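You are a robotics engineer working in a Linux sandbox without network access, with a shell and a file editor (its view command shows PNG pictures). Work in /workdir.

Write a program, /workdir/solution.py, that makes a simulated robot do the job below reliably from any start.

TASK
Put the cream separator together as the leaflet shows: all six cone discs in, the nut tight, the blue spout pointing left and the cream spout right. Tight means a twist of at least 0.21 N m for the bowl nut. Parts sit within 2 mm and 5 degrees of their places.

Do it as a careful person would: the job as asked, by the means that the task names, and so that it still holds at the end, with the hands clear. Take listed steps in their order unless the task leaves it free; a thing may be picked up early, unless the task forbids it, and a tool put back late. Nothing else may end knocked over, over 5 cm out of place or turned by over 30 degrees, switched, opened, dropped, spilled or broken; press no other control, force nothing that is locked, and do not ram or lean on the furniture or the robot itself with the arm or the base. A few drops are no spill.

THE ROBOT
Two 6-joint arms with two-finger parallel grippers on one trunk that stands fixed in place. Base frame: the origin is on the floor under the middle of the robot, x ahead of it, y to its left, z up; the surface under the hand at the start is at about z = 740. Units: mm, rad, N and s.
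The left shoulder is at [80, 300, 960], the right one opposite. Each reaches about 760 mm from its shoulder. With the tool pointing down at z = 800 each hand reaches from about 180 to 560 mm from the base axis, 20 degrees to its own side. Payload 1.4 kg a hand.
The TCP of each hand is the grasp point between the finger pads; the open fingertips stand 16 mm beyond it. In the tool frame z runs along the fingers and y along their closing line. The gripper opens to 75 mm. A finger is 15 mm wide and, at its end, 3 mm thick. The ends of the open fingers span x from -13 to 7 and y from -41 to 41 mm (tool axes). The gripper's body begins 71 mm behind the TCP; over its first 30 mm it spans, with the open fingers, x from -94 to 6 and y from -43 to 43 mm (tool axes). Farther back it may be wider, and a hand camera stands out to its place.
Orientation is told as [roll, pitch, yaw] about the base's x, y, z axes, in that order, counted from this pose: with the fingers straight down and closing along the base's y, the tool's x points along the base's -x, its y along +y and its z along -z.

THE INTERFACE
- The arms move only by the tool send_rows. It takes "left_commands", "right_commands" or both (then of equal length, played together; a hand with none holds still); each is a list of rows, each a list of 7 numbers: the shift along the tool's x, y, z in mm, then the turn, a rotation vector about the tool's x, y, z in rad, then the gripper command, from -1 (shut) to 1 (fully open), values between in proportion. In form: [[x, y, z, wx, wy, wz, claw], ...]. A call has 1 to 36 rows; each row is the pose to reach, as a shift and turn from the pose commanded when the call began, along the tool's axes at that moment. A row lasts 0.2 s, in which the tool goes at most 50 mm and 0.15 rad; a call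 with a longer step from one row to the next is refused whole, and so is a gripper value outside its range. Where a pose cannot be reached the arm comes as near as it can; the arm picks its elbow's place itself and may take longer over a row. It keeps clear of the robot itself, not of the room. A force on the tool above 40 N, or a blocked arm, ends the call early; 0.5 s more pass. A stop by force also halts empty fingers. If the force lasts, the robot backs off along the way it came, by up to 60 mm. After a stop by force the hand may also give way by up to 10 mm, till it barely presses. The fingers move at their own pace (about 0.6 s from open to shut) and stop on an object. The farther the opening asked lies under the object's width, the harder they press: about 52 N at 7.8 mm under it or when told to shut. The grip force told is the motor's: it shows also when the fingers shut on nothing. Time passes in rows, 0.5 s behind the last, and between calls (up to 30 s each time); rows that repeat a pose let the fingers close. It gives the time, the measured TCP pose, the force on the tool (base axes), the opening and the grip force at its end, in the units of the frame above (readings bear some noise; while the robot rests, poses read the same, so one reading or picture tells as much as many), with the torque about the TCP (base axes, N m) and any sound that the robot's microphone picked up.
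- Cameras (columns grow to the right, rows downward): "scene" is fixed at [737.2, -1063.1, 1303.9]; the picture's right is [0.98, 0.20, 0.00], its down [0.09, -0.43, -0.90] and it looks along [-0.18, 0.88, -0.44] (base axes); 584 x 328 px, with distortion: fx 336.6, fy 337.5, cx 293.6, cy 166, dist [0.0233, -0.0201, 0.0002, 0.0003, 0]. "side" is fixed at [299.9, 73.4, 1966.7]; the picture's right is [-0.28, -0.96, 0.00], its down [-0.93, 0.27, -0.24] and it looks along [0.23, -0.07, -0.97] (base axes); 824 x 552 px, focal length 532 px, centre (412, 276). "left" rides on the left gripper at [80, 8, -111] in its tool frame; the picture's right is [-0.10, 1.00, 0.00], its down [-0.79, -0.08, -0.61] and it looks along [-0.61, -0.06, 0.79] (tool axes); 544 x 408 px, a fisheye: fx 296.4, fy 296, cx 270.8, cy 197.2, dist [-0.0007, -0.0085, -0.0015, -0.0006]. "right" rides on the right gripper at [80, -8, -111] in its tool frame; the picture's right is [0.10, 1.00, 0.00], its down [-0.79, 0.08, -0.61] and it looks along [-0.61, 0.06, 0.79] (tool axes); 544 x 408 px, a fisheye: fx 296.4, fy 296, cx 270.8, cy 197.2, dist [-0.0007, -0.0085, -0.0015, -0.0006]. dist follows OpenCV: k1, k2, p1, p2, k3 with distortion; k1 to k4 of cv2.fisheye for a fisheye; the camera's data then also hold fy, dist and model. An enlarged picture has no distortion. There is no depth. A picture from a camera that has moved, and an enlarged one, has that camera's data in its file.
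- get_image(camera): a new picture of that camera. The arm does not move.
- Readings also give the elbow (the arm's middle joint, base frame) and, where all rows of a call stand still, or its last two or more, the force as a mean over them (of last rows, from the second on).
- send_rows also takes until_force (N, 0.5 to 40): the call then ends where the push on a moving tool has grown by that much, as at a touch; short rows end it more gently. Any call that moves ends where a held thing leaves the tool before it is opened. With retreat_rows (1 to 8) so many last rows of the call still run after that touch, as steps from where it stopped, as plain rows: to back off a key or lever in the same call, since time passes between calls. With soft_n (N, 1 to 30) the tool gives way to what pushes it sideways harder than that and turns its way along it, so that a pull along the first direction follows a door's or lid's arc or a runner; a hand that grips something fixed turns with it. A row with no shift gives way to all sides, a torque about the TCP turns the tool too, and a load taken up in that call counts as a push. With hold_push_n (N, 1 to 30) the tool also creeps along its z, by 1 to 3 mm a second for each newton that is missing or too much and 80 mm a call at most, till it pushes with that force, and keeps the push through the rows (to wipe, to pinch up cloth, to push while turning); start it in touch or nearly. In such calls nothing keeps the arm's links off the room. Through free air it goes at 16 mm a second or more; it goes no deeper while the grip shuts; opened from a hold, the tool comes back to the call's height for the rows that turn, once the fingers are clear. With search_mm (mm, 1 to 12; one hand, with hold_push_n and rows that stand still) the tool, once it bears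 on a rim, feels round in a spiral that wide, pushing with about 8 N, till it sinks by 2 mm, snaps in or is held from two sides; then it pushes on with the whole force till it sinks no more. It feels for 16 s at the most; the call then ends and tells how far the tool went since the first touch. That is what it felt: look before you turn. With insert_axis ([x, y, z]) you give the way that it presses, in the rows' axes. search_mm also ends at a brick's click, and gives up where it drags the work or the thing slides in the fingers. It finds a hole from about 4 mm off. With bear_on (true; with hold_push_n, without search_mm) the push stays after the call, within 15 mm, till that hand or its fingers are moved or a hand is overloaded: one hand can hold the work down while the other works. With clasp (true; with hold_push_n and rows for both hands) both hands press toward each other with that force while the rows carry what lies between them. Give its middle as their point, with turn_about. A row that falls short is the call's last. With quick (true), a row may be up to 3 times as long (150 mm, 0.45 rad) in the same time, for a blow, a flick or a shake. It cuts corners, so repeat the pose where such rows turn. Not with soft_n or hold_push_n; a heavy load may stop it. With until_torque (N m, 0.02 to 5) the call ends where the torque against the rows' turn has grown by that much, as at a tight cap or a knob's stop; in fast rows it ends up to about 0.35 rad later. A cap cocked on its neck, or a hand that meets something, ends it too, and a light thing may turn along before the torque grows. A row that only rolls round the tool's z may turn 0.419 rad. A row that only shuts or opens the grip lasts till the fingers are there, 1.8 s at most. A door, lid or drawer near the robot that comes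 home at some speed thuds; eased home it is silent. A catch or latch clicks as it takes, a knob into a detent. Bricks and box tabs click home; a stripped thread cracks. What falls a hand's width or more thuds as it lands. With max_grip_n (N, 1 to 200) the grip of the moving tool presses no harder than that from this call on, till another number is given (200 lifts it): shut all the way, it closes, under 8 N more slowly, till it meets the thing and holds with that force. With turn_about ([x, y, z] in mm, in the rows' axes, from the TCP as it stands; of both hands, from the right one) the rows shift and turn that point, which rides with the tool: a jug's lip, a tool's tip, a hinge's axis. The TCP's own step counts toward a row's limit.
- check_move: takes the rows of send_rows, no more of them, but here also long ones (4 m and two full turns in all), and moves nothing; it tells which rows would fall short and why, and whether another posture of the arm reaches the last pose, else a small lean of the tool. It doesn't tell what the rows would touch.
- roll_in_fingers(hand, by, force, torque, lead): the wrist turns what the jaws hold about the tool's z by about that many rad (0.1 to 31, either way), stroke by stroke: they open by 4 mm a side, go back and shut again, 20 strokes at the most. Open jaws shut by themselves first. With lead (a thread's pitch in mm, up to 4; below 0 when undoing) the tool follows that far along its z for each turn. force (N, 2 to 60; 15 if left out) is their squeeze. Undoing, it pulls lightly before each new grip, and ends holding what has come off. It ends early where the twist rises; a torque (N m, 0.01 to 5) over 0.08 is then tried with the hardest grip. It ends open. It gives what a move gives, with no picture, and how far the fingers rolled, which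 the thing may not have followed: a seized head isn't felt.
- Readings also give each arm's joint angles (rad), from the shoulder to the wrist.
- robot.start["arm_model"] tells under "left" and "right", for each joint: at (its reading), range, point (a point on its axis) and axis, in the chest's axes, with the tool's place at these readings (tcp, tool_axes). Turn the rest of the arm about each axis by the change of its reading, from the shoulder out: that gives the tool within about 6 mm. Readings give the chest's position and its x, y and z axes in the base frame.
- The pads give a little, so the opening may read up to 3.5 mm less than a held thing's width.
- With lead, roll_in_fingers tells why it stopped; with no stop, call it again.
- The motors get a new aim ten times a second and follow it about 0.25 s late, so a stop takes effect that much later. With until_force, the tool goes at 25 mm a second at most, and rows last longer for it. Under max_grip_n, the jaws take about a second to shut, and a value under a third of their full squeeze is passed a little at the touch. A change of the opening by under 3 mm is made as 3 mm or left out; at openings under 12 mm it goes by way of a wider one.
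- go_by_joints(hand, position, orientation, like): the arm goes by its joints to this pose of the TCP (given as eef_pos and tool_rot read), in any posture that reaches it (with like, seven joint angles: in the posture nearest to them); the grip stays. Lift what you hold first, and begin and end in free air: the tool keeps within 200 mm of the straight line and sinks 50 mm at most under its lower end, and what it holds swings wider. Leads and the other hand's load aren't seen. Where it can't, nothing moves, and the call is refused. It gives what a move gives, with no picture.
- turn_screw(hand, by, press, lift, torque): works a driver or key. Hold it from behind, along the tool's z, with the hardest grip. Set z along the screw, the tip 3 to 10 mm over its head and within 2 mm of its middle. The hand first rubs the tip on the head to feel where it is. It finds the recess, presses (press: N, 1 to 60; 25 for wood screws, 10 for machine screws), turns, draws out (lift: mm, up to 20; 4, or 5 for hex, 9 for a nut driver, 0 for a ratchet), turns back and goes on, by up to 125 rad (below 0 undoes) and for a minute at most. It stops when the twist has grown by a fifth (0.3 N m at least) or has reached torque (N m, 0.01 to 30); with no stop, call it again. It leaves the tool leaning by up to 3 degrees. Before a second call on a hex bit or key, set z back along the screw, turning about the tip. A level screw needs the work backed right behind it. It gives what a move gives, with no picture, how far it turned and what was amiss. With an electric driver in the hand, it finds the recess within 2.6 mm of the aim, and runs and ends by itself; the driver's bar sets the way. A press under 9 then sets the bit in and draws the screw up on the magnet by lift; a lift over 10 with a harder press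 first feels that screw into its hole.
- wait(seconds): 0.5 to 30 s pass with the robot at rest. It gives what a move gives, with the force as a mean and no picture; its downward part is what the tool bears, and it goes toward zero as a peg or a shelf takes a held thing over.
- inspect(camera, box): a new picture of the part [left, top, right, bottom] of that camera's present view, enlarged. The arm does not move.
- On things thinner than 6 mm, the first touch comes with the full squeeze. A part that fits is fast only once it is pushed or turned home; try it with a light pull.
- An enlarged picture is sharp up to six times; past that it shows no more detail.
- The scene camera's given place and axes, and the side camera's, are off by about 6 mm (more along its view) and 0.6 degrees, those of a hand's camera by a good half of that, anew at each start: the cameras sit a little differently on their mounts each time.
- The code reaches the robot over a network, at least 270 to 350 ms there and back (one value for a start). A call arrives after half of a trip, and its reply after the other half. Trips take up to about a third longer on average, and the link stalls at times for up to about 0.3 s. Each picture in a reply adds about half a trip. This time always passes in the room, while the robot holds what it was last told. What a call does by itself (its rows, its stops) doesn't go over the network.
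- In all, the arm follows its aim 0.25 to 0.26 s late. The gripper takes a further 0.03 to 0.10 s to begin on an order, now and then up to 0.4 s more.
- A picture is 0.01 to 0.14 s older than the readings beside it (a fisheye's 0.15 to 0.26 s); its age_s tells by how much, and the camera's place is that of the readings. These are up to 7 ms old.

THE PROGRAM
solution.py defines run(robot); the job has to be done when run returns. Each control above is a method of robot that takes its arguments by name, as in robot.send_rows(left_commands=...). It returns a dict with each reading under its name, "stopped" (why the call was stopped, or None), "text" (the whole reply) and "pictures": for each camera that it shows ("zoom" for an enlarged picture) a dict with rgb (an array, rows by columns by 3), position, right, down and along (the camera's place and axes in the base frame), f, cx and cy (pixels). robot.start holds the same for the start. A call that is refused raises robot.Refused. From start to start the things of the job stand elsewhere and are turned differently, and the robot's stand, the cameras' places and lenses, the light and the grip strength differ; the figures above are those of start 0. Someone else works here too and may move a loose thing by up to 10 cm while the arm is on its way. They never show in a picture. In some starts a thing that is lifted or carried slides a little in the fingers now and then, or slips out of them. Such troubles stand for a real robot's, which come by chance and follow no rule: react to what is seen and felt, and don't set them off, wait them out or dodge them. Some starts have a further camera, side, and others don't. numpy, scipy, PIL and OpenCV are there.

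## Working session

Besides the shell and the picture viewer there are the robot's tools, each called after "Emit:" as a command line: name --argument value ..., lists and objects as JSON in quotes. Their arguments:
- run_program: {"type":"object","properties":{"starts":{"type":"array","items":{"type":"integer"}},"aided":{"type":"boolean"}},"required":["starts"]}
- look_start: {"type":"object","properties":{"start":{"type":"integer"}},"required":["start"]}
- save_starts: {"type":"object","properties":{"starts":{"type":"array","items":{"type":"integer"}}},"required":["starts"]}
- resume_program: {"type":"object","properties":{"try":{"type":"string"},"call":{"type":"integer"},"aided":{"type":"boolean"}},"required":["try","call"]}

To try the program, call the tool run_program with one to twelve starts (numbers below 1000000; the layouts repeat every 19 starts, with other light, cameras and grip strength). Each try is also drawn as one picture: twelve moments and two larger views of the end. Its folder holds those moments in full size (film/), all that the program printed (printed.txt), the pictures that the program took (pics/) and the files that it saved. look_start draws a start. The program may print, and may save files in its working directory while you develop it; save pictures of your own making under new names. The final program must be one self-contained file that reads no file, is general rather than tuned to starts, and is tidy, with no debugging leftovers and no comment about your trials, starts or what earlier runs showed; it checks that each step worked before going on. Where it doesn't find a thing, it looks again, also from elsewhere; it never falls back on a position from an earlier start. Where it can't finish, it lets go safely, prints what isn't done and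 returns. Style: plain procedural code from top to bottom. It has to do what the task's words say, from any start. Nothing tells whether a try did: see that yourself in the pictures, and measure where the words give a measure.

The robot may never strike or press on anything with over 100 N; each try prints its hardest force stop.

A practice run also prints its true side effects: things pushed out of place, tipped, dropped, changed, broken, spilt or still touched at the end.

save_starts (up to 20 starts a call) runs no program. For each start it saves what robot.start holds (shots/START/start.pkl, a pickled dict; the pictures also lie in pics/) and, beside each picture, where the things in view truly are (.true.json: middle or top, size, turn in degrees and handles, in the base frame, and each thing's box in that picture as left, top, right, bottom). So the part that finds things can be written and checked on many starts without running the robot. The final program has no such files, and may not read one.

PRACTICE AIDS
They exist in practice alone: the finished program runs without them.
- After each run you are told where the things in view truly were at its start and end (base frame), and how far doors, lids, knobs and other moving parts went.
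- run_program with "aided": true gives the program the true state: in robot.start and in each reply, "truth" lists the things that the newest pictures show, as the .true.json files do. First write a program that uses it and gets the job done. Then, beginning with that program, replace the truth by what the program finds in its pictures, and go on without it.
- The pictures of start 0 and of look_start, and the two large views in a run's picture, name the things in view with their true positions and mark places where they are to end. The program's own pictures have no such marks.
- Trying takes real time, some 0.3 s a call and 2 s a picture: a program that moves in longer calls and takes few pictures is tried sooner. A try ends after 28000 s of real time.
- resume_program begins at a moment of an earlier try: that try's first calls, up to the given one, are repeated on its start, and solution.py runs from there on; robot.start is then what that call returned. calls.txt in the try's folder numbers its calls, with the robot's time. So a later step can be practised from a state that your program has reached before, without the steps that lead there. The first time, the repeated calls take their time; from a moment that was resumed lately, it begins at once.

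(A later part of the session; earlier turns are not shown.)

```bash
cd /workdir && cat src/01_geometry.py src/02_shapes.py src/04_arm.py
```

```text
"""Puts the cream separator together. Units: mm, rad, N. Poses are 4 x 4 matrices."""
from itertools import product
from types import SimpleNamespace

import cv2
import numpy as np
from scipy.ndimage import gaussian_filter1d
from scipy.spatial.transform import Rotation

TABLE = 740.0
SIDE = {'left': 1.0, 'right': -1.0}
DOWN = np.diag([-1.0, 1.0, -1.0])
DEG = np.pi / 180


# ---------------------------------------------------------------- poses

def pose(place=(0, 0, 0), axes=np.eye(3)):
    T = np.zeros(np.broadcast_shapes(np.shape(place)[:-1], axes.shape[:-2]) + (4, 4))
    T[..., :3, :3], T[..., :3, 3], T[..., 3, 3] = axes, place, 1
    return T


def turn(vector):
    return cv2.Rodrigues(np.array(vector, float))[0]


def turn_vector(axes):
    return Rotation.from_matrix(axes).as_rotvec()


def spin(axis, angle):
    c, s = np.cos(angle), np.sin(angle)
    i, j = (axis + 1) % 3, (axis + 2) % 3
    R = np.zeros(np.shape(angle) + (3, 3))
    R[..., axis, axis], R[..., i, i], R[..., i, j], R[..., j, i], R[..., j, j] = 1, c, -s, s, c
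    return R


def inverse(T):
    return pose(-T[:3, 3] @ T[:3, :3], T[:3, :3].T)


def carry_points(T, points):
    if T.ndim > 2:
        return points @ np.swapaxes(T[..., :3, :3], -1, -2) + T[..., None, :3, 3]
    return np.asarray(points, float) @ T[:3, :3].T + T[:3, 3]


def shifted(T, shift):
    return pose(T[..., :3, 3] + shift, T[..., :3, :3])


def raised(T, height):
    return shifted(T, [0, 0, height])


def nudged(T, change):
    """T shifted by change[:3] and turned about its own origin by change[3:], in the outer frame's axes."""
    return pose(T[..., :3, 3] + change[:3], turn(change[3:]) @ T[..., :3, :3])


def difference(T, origin):
    return np.r_[T[:3, 3] - origin[:3, 3], turn_vector(T[:3, :3] @ origin[:3, :3].T)]


def wrap(angle):
    return (angle + np.pi) % (2 * np.pi) - np.pi


def yaw_of(T):
    return np.arctan2(T[1, 0], T[0, 0])


def lean_of(T):
    return np.arccos(np.clip(T[2, 2], -1, 1))


def circle(radius, height, count):
    angle = np.arange(count) * 2 * np.pi / count
    return np.c_[radius * np.cos(angle), radius * np.sin(angle), np.full(count, height)]


def tool_axes(tilt, heading):
    """Fingers tilted from straight down toward the heading, closing along a level line."""
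    return spin(2, heading) @ spin(1, -tilt) @ DOWN


# ---------------------------------------------------------------- shapes of the parts
# Every part is a turned shape: (radius, height, edge weight) round its section, anticlockwise.

SECTION = {
    'base': [(0, 0, 0), (72, 0, .6), (71.8, 7.6, .6), (50, 16, 0), (43, 35, 0), (42, 94, 0), (61.4, 94, 1),
             (61.5, 106, 1), (58.5, 106, .7), (58.5, 100, 0), (37, 100, 0), (37, 108, 1), (31, 108, .5),
             (31, 110.5, .7), (16, 128, .7), (8.85, 128, .5), (8.85, 186, .5), (7.35, 189, 1), (0, 189, 0)],
    'ring': [(31.6, 0, 1), (36, 0, 1), (36, 4, 1), (31.6, 4, 1)],
    'disc': [(28, 0, 0), (30, 0, 1), (30, 1.45, 1), (16, 18.1, 1), (9.5, 18.1, 1), (9.5, 16.5, 0), (15, 16.5, 0)],
    'necked disc': [(28, 0, 0), (30, 0, 1), (30, 1.45, 1), (16, 18.1, 1), (12.5, 18.1, .5), (12.5, 36.2, 1),
                    (9.5, 36.2, 1), (9.5, 16.5, 0), (15, 16.5, 0)],
    'hood': [(32, 0, 0), (35, 0, 1), (35, 30, 1), (16.5, 52, 1), (16.5, 67, 1), (9.45, 67, 1), (9.45, 50, 0),
             (32, 28, 0)],
    'nut': [(9.3, 0, 0), (15.1, 0, 1), (15.1, 12, 1), (9.3, 12, 1)],
    'milk spout': [(48, 0, 0), (57, 0, .5), (57, 6, 0), (61.5, 6, 1), (61.5, 42, 1), (58.4, 42.2, 1), (58.4, 9, 0),
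                   (50.3, 8.6, .3), (33, 60, 1), (30.7, 60.1, 1)],
    'cream spout': [(49, 0, 0), (57, 0, .5), (57, 6, 0), (61.5, 6, 1), (61.45, 42, 1), (58.4, 42.2, 1), (58.4, 9.5, 0),
                    (51, 9.5, .3), (21.1, 42.3, 1), (18.5, 42, 1)],
    'chamber': [(0, 0, 0), (56.6, 0, .5), (56.6, 6, 0), (61.5, 6, 1), (61.45, 9, 1), (36.05, 26, 1), (35.95, 56, 1),
                (33, 56.1, 1), (33, 26, .5), (0, 26, 0)],
    'float': [(0, 0.7, 0), (29, 0.7, 1), (29, 8.5, 1), (5.9, 12, .5), (5.9, 24.3, 1), (0, 24.3, 0)],
    'can': [(0, 0, 0), (31, 0, .3), (31, 8, 0), (38, 8, .01), (66.2, 24.5, .3), (81.7, 42, 1), (87, 84, .01),
            (88.6, 86, 1), (84.5, 86, 1), (78.5, 43.5, .3), (30, 9, 0), (0, 9, 0)],
    'tube': [(0, 0, 0), (7, 0, .01), (7, 68, .01), (5.6, 71.9, .01), (2.2, 74.4, .01), (0, 74.4, 0)],
    'board': [(0, 0, 0), (56, 0, 0), (56, 8, 0), (0, 8, 0)],
    'peg': [(0, 0, 0), (12, 0, 0), (12, 41, 0), (0, 41, 0)],
    'bar': [(0, 0, 0), (4.5, 0, 0), (4.5, 36, 0), (0, 36, 0)],
    'crank': [(0, 0, 0), (20, 0, 0), (20, 92, 0), (0, 92, 0)],
    'handle': [(0, 0, 0), (11, 0, 0), (11, 135, 0), (0, 135, 0)],
}
SECTION = {kind: np.array(rows, float) for kind, rows in SECTION.items()}
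TUBE = pose((61.5, 0, 22), spin(1, np.pi / 2 + 0.134))
RADIUS = {kind: rows[:, 0].max() for kind, rows in SECTION.items()}
HEIGHT = {kind: rows[:, 1].max() for kind, rows in SECTION.items()}
DISCS = [f'disc {n}' for n in range(1, 7)]
STACK = ['milk spout', 'cream spout', 'chamber']
ORDER = ['ring', *DISCS, 'necked disc', 'hood', 'nut', *STACK, 'float', 'can']
POINTING = {'milk spout': np.pi / 2, 'cream spout': -np.pi / 2}

# A finger's outline as the hand's camera sees it, in tool axes, y counted outward from its pad.
FINGER_INNER = np.array([(6.7, 0, 14.6), (-4.6, 0, 14.9), (-19.5, 0, -2.8), (-32.2, 0, -24)])
FINGER_OUTER = np.array([(6.4, 2.7, 15), (6.4, 7.55, -11.9), (6.6, 16, -32.6), (6.5, 23, -48.9), (10.1, 22.7, -58.9)])


def kind_of(name):
    return 'disc' if name in DISCS else name


def solids(kind, T):
    """The turned shapes that make up a part, each with its pose."""
    return [(kind, T), ('tube', T @ TUBE)] if kind in POINTING else [(kind, T)]


def hidden(points, eye, section):
    """Which points a turned shape hides from the eye (all in the shape's frame)."""
    sight = eye - points
    r0, z0 = section[:, 0:1], section[:, 1:2]
    r1, z1 = np.roll(r0, -1), np.roll(z0, -1)
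    z1 = np.where(np.abs(z1 - z0) < 0.02, z0 + 0.02, z1)
    slope = (r1 - r0) / (z1 - z0)
    u, v = r0 + slope * (points[:, 2] - z0), slope * sight[:, 2]
    a = (sight[:, :2] ** 2).sum(1) - v * v
    b = (points[:, :2] * sight[:, :2]).sum(1) - u * v
    c = (points[:, :2] ** 2).sum(1) - u * u
    covered = np.zeros(len(points), bool)
    with np.errstate(all='ignore'):
        root = np.sqrt(b * b - a * c)
        for s in ((-b - root) / a, (-b + root) / a):
            z = points[:, 2] + s * sight[:, 2]
            covered |= ((s > 0) & (s < 1) & ((z - z0) * (z - z1) < 0)).any(0)
    return covered


def unblocked(points, blockers):
    """Which points none of the turned shapes hides (points and poses in the camera's frame)."""
    shown = np.ones(len(points), bool)
    for shape, T in blockers:
        shown &= ~hidden(carry_points(inverse(T), points), inverse(T)[:3, 3], SECTION[shape])
    return shown


def turned_edges(kind, eye, step):
    """The edges of a turned shape that show from the eye: points, directions and weights in its frame."""
    section = SECTION[kind]
    corner, weight = section[:, :2], section[:, 2]
    side = np.roll(corner, -1, 0) - corner
    length = np.linalg.norm(side, axis=1)
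    normal = np.c_[side[:, 1], -side[:, 0]] / length[:, None]
    rows = []
    for i in np.flatnonzero(weight):
        count = max(12, int(2 * np.pi * corner[i, 0] / step))
        angle = np.arange(count) * 2 * np.pi / count
        toward = np.c_[eye[0] * np.cos(angle) + eye[1] * np.sin(angle), np.full(count, eye[2])] - corner[i]
        crease = (toward @ normal[i] > 0) & (toward @ normal[i - 1] > 0)
        strength = weight[i] * np.where(crease, 0.05 if kind == 'ring' else 0.6, 1)
        rows.append(np.c_[angle, strength, np.tile(np.r_[corner[i], normal[i] + normal[i - 1], 0, 0, 1], (count, 1))])
        if normal[i, 0] < 0.2 or length[i] < 2 or not weight[(i + 1) % len(weight)]:
            continue
        graze = (normal[i] @ corner[i] - normal[i, 1] * eye[2]) / (normal[i, 0] * np.hypot(*eye[:2]) + 1e-9)
        if abs(graze) < 0.98:
            count = max(1, int(length[i] / step))
            along = corner[i] + (np.arange(count)[:, None] + 0.5) / count * side[i]
            for sign in (-1, 1):
                angle = np.arctan2(eye[1], eye[0]) + sign * np.arccos(graze)
                rows.append(np.c_[np.tile([angle, 1], (count, 1)), along,
                                  np.tile(np.r_[normal[i], side[i] / length[i], 0], (count, 1))])
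    angle, strength, r, z, out_r, out_z, run_r, run_z, around = np.vstack(rows).T
    c, s = np.cos(angle), np.sin(angle)
    points = np.c_[r * c, r * s, z]
    shown = ~hidden(points + 0.1 * np.c_[out_r * c, out_r * s, out_z], eye, section)
    return points[shown], np.c_[run_r * c - around * s, run_r * s + around * c, run_z][shown], strength[shown]


def part_edges(kind, shape, T, step, blockers):
    """The edges of one of a part's solids that show past its other solid and the blockers, in the part's frame.
    T and the blockers' poses are in the camera's frame."""
    local = dict(solids(kind, np.eye(4)))[shape]
    points, directions, weights = turned_edges(shape, inverse(T @ local)[:3, 3], step)
    shown = unblocked(0.998 * carry_points(T @ local, points), [s for s in solids(kind, T) if s[0] != shape] + blockers)
    return carry_points(local, points[shown]), directions[shown] @ local[:3, :3].T, weights[shown]


def finger_edges(opening):
    points, directions = [], []
    tip = FINGER_OUTER[0] * [1, 0, 1] + [[0, 0.5, 0], [0, 2, 0]]
    for line, counts in ((FINGER_INNER, (3, 10, 5)), (FINGER_OUTER, (10, 6, 3, 3)), (tip, (4,))):
        for a, b, count in zip(line, line[1:], counts):
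            along = a + (np.arange(count)[:, None] + 0.5) / count * (b - a) + [0, opening / 2, 0]
            for sign in (1, -1):
                points.append(along * [1, sign, 1])
                directions.append(np.tile((b - a) / np.linalg.norm(b - a) * [1, sign, 1], (count, 1)))
    points = np.vstack(points)
    return points, np.vstack(directions), np.ones(len(points))


# ---------------------------------------------------------------- the arms' geometry

UPPER_ARM, FOREARM, FOREARM_BEND = 264.0, np.hypot(60, 245), np.arctan2(-60, 245)
WRIST_TO_TCP = np.array([44, 0, 166.3])
CAMERA_ON_HAND = np.array([80.3, 8, -110.8])
JOINT_LOW = np.array([-2.5, -1.53, 0.04, -1.53, -1.53, -2.05])
JOINT_HIGH = np.array([2.5, 2.05, 3.05, 1.53, 1.53, 2.05])


def shoulder(hand):
    return np.array([60, 300 * SIDE[hand], 960])


def forward(joints):
    """The tool's pose, counted from the shoulder."""
    heading, lift, elbow, pitch, yaw, roll = joints
    swing = spin(2, heading)
    wrist = spin(1, lift + elbow + pitch)
    place = [20, 0, 0] + spin(1, lift)[:, 2] * UPPER_ARM + spin(1, lift + elbow) @ [-60, 0, 245] + wrist[:, 2] * 74
    axes = swing @ wrist @ spin(0, yaw) @ spin(2, roll)
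    return pose(swing @ place + axes @ WRIST_TO_TCP, axes)


def backward(T, least=0):
    """The joints for tool poses counted from the shoulder, and how far the arm could still stretch; where that is
    under the least, the joints fall short."""
    x, y, z = np.moveaxis(T[..., :3, 3] - T[..., :3, :3] @ WRIST_TO_TCP, -1, 0)
    heading = np.arctan2(y, x)
    M = spin(2, -heading) @ T[..., :3, :3]
    pitch = np.arctan2(M[..., 0, 2], M[..., 2, 2]) % (2 * np.pi)
    out, up = np.hypot(x, y) - 20 - 74 * np.sin(pitch), z - 74 * np.cos(pitch)
    span = np.hypot(out, up)
    kept = np.minimum(span, UPPER_ARM + FOREARM - least)
    bend = np.arccos(np.clip((kept ** 2 - UPPER_ARM ** 2 - FOREARM ** 2) / (2 * UPPER_ARM * FOREARM), -1, 1))
    lift = np.arctan2(out, up) - np.arctan2(FOREARM * np.sin(bend), UPPER_ARM + FOREARM * np.cos(bend))
    elbow = bend - FOREARM_BEND
    joints = [heading, lift, elbow, pitch - lift - elbow, -np.arcsin(np.clip(M[..., 1, 2], -1, 1)),
              np.arctan2(M[..., 1, 0], M[..., 1, 1])]
    return np.stack(joints, -1), UPPER_ARM + FOREARM - span
```

```bash
cd /workdir && cat src/08_moving.py src/09_room.py
```

```text
# ---------------------------------------------------------------- moving

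STIFFNESS = np.array([80, 80, 80, 10, 10, 10]) * 1000.0
WEIGHT = {'ring': 0, 'disc': 0.15, 'necked disc': 0.3, 'hood': 1.8, 'nut': 0.3, 'milk spout': 1.3, 'cream spout': 1.1,
          'chamber': 1.2, 'float': 0.2, 'can': 2.0}


def held_by(hand):
    return next((name for name, part in world.parts.items() if part.on == hand), None)


def anchor(hand):
    """Tells the arm to be where it is, so that its aim is known exactly, as it isn't at the start or after a stop."""
    arm = world.arms[hand]
    arm.aim, arm.moved = arm.read, True
    angles = Rotation.from_matrix(arm.aim[:3, :3] @ DOWN).as_euler('xyz')
    try:
        note(world.robot.go_by_joints(hand=hand, position=arm.aim[:3, 3].tolist(), orientation=angles.tolist(),
                                      like=[float(angle) for angle in arm.posture]))
        arm.adrift = False
    except world.robot.Refused:
        arm.adrift = True


def send(hand, aims, opening=None, **options):
    """Sends the poses to aim at in one call, and keeps track of the last one."""
    arm = world.arms[hand]
    if opening is not None:
        arm.grip = float(np.clip(opening / 37.5 - 1, -1, 1))
    steps = [inverse(arm.aim) @ T for T in aims]
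    rows = [[*map(float, T[:3, 3]), *map(float, turn_vector(T[:3, :3])), arm.grip] for T in steps]
    reply = note(world.robot.send_rows(**{hand + '_commands': rows}, **options))
    arm.aim, arm.moved = aims[-1], True
    if reply['stopped']:
        anchor(hand)
    return reply


def between(start, end, step, swing=0.11):
    change = difference(end, start)
    count = int(np.ceil(max(np.linalg.norm(change[:3]) / step, np.linalg.norm(change[3:]) / swing, 1e-6)))
    return [nudged(start, change * k / count) for k in range(1, count + 1)]


def strain(joints, point, force):
    """How far ahead of the joints their aims must lie for a point of the tool to exert this force."""
    here = carry_points(forward(joints), point)
    levers = np.array([carry_points(forward(joints + 1e-4 * e), point) - here for e in np.eye(6)]) / 1e-4
    return levers @ force / STIFFNESS


def adapt(arm, error, ways, travelled):
    """Learns each joint's sag and friction from where it came to rest; the sag changes as the arm travels."""
    arm.doubt[:, 0, 0] += (0.03 * DEG) ** 2 + (0.25 * DEG) ** 2 * min(1, travelled)
    arm.doubt[:, 1, 1] += (0.015 * DEG) ** 2 * (0.1 + min(1, travelled))
    slope = np.c_[np.abs(ways), ways]
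    shared = np.einsum('jab,jb->ja', arm.doubt, slope)
    gain = shared / ((shared * slope).sum(1, keepdims=True) + (0.18 * DEG) ** 2)
    arm.doubt -= gain[:, :, None] * shared[:, None]
    arm.lead = np.clip(arm.lead + gain * error[:, None], [-1.5 * DEG, 0.03 * DEG], [1.5 * DEG, 0.7 * DEG])


def follow(hand, path, forces=None, opening=None, free=False, **options):
    """Takes the tool through true poses, one to a row, leading each joint by its sag, its friction and its load."""
    arm, name, aims = world.arms[hand], held_by(hand), []
    point = carry_points(local_pose(name), [0, 0, HEIGHT[world.parts[name].kind] / 2]) if name else np.zeros(3)
    lift = np.array([0, 0, WEIGHT[world.parts[name].kind] if name else 0])
    (sag, friction), start, reached, ways = arm.lead.T, arm.joints, arm.joints, np.zeros(6)
    for k, T in enumerate(path):
        joints = joints_for(hand, T)[0]
        led = joints + friction * np.clip((joints - reached) / (0.06 * DEG), -1, 1)
        step = np.clip(reached, led - friction, led + friction) - reached
        reached, ways = reached + step, np.where(np.abs(step) > 1e-6, np.sign(step), ways)
        led += sag + strain(joints, point, lift if forces is None else lift + forces[k])
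        aims += between(aims[-1] if aims else arm.aim, shifted(forward(led), shoulder(hand)), 48, 0.145)
    for first in range(0, len(aims), 32):
        piece = aims[first:first + 32]
        if send(hand, piece + piece[-1:] * (3 if first + 32 >= len(aims) else 0), opening, **options)['stopped']:
            return False
    if free and reach_margin(hand, path[-1]) > -1 and np.abs(reached - arm.joints).max() < 2 * DEG:
        adapt(arm, reached - arm.joints, ways, np.linalg.norm(reached - start))
    return True


def eased(start, end, step):
    """The poses from start to end, one to a row, with a gentle start and a gentle stop."""
    change = difference(end, start)
    length = max(np.linalg.norm(change[:3]) / step, np.linalg.norm(change[3:]) / 0.13)
    t = np.linspace(0, 1, int(1.9 * length) + 5)[1:]
    return [nudged(start, change * share) for share in t ** 3 * (10 - 15 * t + 6 * t * t)]


def move(hand, *stops, step=44, free=True, **options):
    """Takes the tool through true poses along straight lines."""
    path = [tool_pose(hand)]
    for stop in stops:
        path += eased(path[-1], stop, step)
    return follow(hand, path[1:], free=free, **options)


def settle(hand, T, within=1.2, tries=3, free=True):
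    """Corrects the tool's pose till it, or the part that it holds, is that near to where it should be, sideways."""
    point = local_pose(held_by(hand)) if held_by(hand) else np.eye(4)
    for _ in range(tries):
        error = difference(T @ point, tool_pose(hand) @ point)
        if np.linalg.norm(error[:2]) < within and abs(error[2]) < 1.9 and np.linalg.norm(error[3:]) < 0.9 * DEG:
            break
        move(hand, T, step=10, free=free)


def dip(hand, T):
    """Comes down on a pose from a little above it, the same way each time."""
    top = raised(T, 9)
    follow(hand, eased(tool_pose(hand), top, 10) + [top] * 2 + eased(top, T, 6))


def sink(hand, depth):
    """Goes on down after a dip with the joints led as they are, which keeps the line best."""
    arm, T = world.arms[hand], tool_pose(hand)
    here, there = (forward(joints_for(hand, raised(T, height))[0]) for height in (0, -depth))
    aims = eased(arm.aim, nudged(arm.aim, difference(there, here)), 6)
    send(hand, aims + aims[-1:] * 3)


def ease_off(hand):
    """Aims the arm at where it is, so that it presses on nothing."""
    follow(hand, [tool_pose(hand)])


def set_grip(hand, opening, force=200):
    arm = world.arms[hand]
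    send(hand, [arm.aim] * (6 if force < 200 else 3), opening, max_grip_n=force)
    return arm.opening


# ---------------------------------------------------------------- room to move
# The hand and what it holds are covered with balls (x, y, z, radius); all else is turned shapes.

FAR, CELL = 80.0, 0.5


def distance_map(section):
    """The distance to a turned shape, by height and radius."""
    outside = np.ones((int((190 + 2 * FAR) / CELL), int((90 + FAR) / CELL)), np.uint8)
    cv2.fillPoly(outside, [np.round((section[:, :2] + [0, FAR]) / CELL).astype(np.int32)], 0)
    return cv2.distanceTransform(outside, cv2.DIST_L2, cv2.DIST_MASK_PRECISE) * CELL


DISTANCE = {shape: distance_map(section) for shape, section in SECTION.items()}


def hand_balls(hand, opening):
    """The balls round the fingertips, and those round the rest of the hand."""
    z = np.array([14, 7, 0, -7, -14, -23, -33, -44, -56])
    half = np.interp(-z, -FINGER_OUTER[:, 2], FINGER_OUTER[:, 1]) / 2
    front = np.interp(-z, [-15, 3, 24, 62], [-4.6, -19.5, -32.2, -58]) + 0.7 * half
    back = 6.7 - 0.7 * half
    fingers = np.vstack([np.c_[x, sign * (opening / 2 + half), z, half]
                         for x in (front, (front + back) / 2, back) for sign in (1, -1)])
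    body = [(x, y, depth, 6) for x in (0, -30, -60, -88) for y in (-37, -18, 0, 18, 37) for depth in (-72, -95)]
    camera = [(x, y * SIDE[hand], depth, 0) for x in (80, 100) for y in (-3, 8, 19) for depth in (-106, -128)]
    wrist = [(60, 0, -125, 14), (30, 0, -130, 14), (-44, 0, -125, 32), (-44, 0, -160, 34), (-95, 0, -180, 42),
             (-44, 0, -200, 42), (-44, 0, -240, 42)]
    return fingers[fingers[:, 2] > -15], np.vstack([fingers[fingers[:, 2] <= -15], body, camera, wrist])


def part_balls(kind, T):
    rings = [carry_points(place, circle(r, z, int(r / 2.5) + 1)) for shape, place in solids(kind, T)
             for r, z, _ in np.vstack([SECTION[shape], (SECTION[shape][1:] + SECTION[shape][:-1]) / 2])]
    points = np.vstack(rings)
    points = points[np.unique(np.round(points / 12), axis=0, return_index=True)[1]]
    return np.c_[points, np.full(len(points), 2)]


def note_fixtures():
    """Takes from the first look where the pegs and the crank stand, and how far the bench is known to extend."""
    base = part_pose('base')[:3, 3]
    world.fixtures = [('crank', pose(base + [57, 0, 0])), ('handle', pose(base + [0, 0, 18], spin(1, np.pi / 2)))]
    pegs = {name: np.r_[part_pose(name)[:2, 3], TABLE] for name in ON_BOARD
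            if name in world.parts and part_pose(name)[2, 3] > BOARD_TOP + 6}
    for name, place in pegs.items():
        world.fixtures += [('board', pose(place)), ('peg', pose(place))]
        if name == 'ring' and len(pegs) > 1:
            way = sorted((other - place for other in pegs.values()), key=np.linalg.norm)[1]
            for angle in np.arctan2(way[1], way[0]) + np.arange(4) * np.pi / 2:
                world.fixtures.append(('bar', pose(place + [0, 0, 16], spin(2, angle) @ spin(1, np.pi / 2))))
    feet = [carry_points(part_pose(name), circle(RADIUS[part.kind], 0, 12)) for name, part in world.parts.items()]
    world.bench = cv2.convexHull(np.vstack(feet)[:, :2].astype(np.float32))


def obstacles(name=None, ahead=False):
    """All that stands about but the named part; ahead: as things will stand when that part's turn comes."""
    places = {other: part_pose(other) for other, part in world.parts.items() if part.on not in SIDE and other != name}
    if ahead:
        places.update({other: seated(other) for other in ORDER[:ORDER.index(name)]})
    return world.fixtures + [solid for other, T in places.items() for solid in solids(kind_of(other), T)]


def gap(poses, balls, things, walls=True):
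    """For each pose, how near the balls come to the things, and to the bench and the leaflet behind the base."""
    points = carry_points(poses, balls[:, :3]).astype(np.float32)
    least = np.full(points.shape[:-1], FAR, np.float32)
    if not points.size:
        return least.min(-1)
    if walls:
        base = part_pose('base')[:3, 3]
        leaflet = np.maximum(base[0] + 195 - points[..., 0], base[1] + 80 - points[..., 1])
        least = np.minimum(least, np.minimum(points[..., 2] - TABLE, leaflet))
    low, high = points.reshape(-1, 3).min(0), points.reshape(-1, 3).max(0)
    for shape, T in things:
        middle = carry_points(T, [0, 0, HEIGHT[shape] / 2])
        if np.linalg.norm(middle - np.clip(middle, low, high)) < np.hypot(RADIUS[shape], HEIGHT[shape] / 2) + 60:
            x, y, z = np.moveaxis((points - T[:3, 3].astype(np.float32)) @ T[:3, :3].astype(np.float32), -1, 0)
            rows, columns = DISTANCE[shape].shape
            at = np.clip((z + FAR) / CELL, 0, rows - 1), np.minimum(np.sqrt(x * x + y * y) / CELL, columns - 1)
            least = np.minimum(least, DISTANCE[shape][at[0].astype(np.int32), at[1].astype(np.int32)])
    return (least - balls[:, 3]).min(-1)


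def reach_margin(hand, tools):
    """How far within the arm's reach and its joints' ranges these poses lie, on a scale like that of the gaps."""
    joints, slack = joints_for(hand, tools)
    return np.minimum((slack - 4) / 2, 60 * (np.minimum(joints - JOINT_LOW, JOINT_HIGH - joints).min(-1) - 0.02))


def drawn_in(hand, T, least=0):
    """T, brought toward the shoulder by that much at least, and as far as the arm's reach demands."""
    way = (shoulder(hand) - T[:3, 3]) * [1, 1, 0]
    tries = shifted(T, np.arange(least, 300, 10)[:, None] * way / np.linalg.norm(way))
    return tries[np.argmax(joints_for(hand, tries)[1] > 6)]


def route(hand, goal, opening):
    """The stops on the way to a pose that best keeps the hand and its load off all things, and within reach."""
    start, name, things = tool_pose(hand), held_by(hand), obstacles()
    balls = np.vstack(hand_balls(hand, opening))
    if name:
        balls = np.vstack([balls, part_balls(kind_of(name), local_pose(name))])
    ways = [[goal]]
    for height in np.arange(min(start[2, 3], goal[2, 3]) + 30, 1140, 40):
        for pull in (0, 90):
            stops = [drawn_in(hand, raised(T, max(0, height - T[2, 3])), pull) for T in (start, goal)]
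            ways.append([T for T, end in zip(stops, (start, goal)) if not np.allclose(T, end)] + [goal])
    best, least, tightest, dice = None, np.inf, 0, np.random.default_rng(0)
    for k in range(len(ways) + 300):
        if k >= len(ways) and tightest > 10:
            break
        way = ways[k] if k < len(ways) else varied(start, best, dice)
        poses = np.array([T for a, b in zip([start] + way, way) for T in between(a, b, 12, 0.08)])
        margin = reach_margin(hand, poses)
        cost = 0.8 * len(poses) + 5 * len(way) + 30 * np.sum(np.maximum(0, -margin))
        if cost < least:
            room = gap(poses, balls, things)
            cost += np.sum(np.maximum(0, 30 - room) ** 2 / 30 + 50 * np.maximum(0, 7 - room))
        if cost < least:
            best, least, tightest = way, cost, min(room.min(), 12 + 4 * margin.min())
    return best


def varied(start, way, dice):
    """A way with one of its stops shifted and turned at random, or with a stop more."""
    way, k = list(way), dice.integers(len(way))
    if k == len(way) - 1 or len(way) < 4 and dice.random() < 0.3:
        before = ([start] + way)[k]
        way.insert(k, nudged(before, difference(way[k], before) * dice.random()))
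    way[k] = nudged(way[k], dice.normal(size=6) * [40, 40, 30, 0, 0, 0.2] * dice.choice([0.4, 1]))
    return way


def travel(hand, goal, opening=None):
    if world.arms[hand].adrift:
        anchor(hand)
    heavy = held_by(hand) and WEIGHT[kind_of(held_by(hand))] > 1
    way = route(hand, goal, world.arms[hand].opening if opening is None else opening)
    return move(hand, *way, step=30 if heavy else 44, opening=opening)
```

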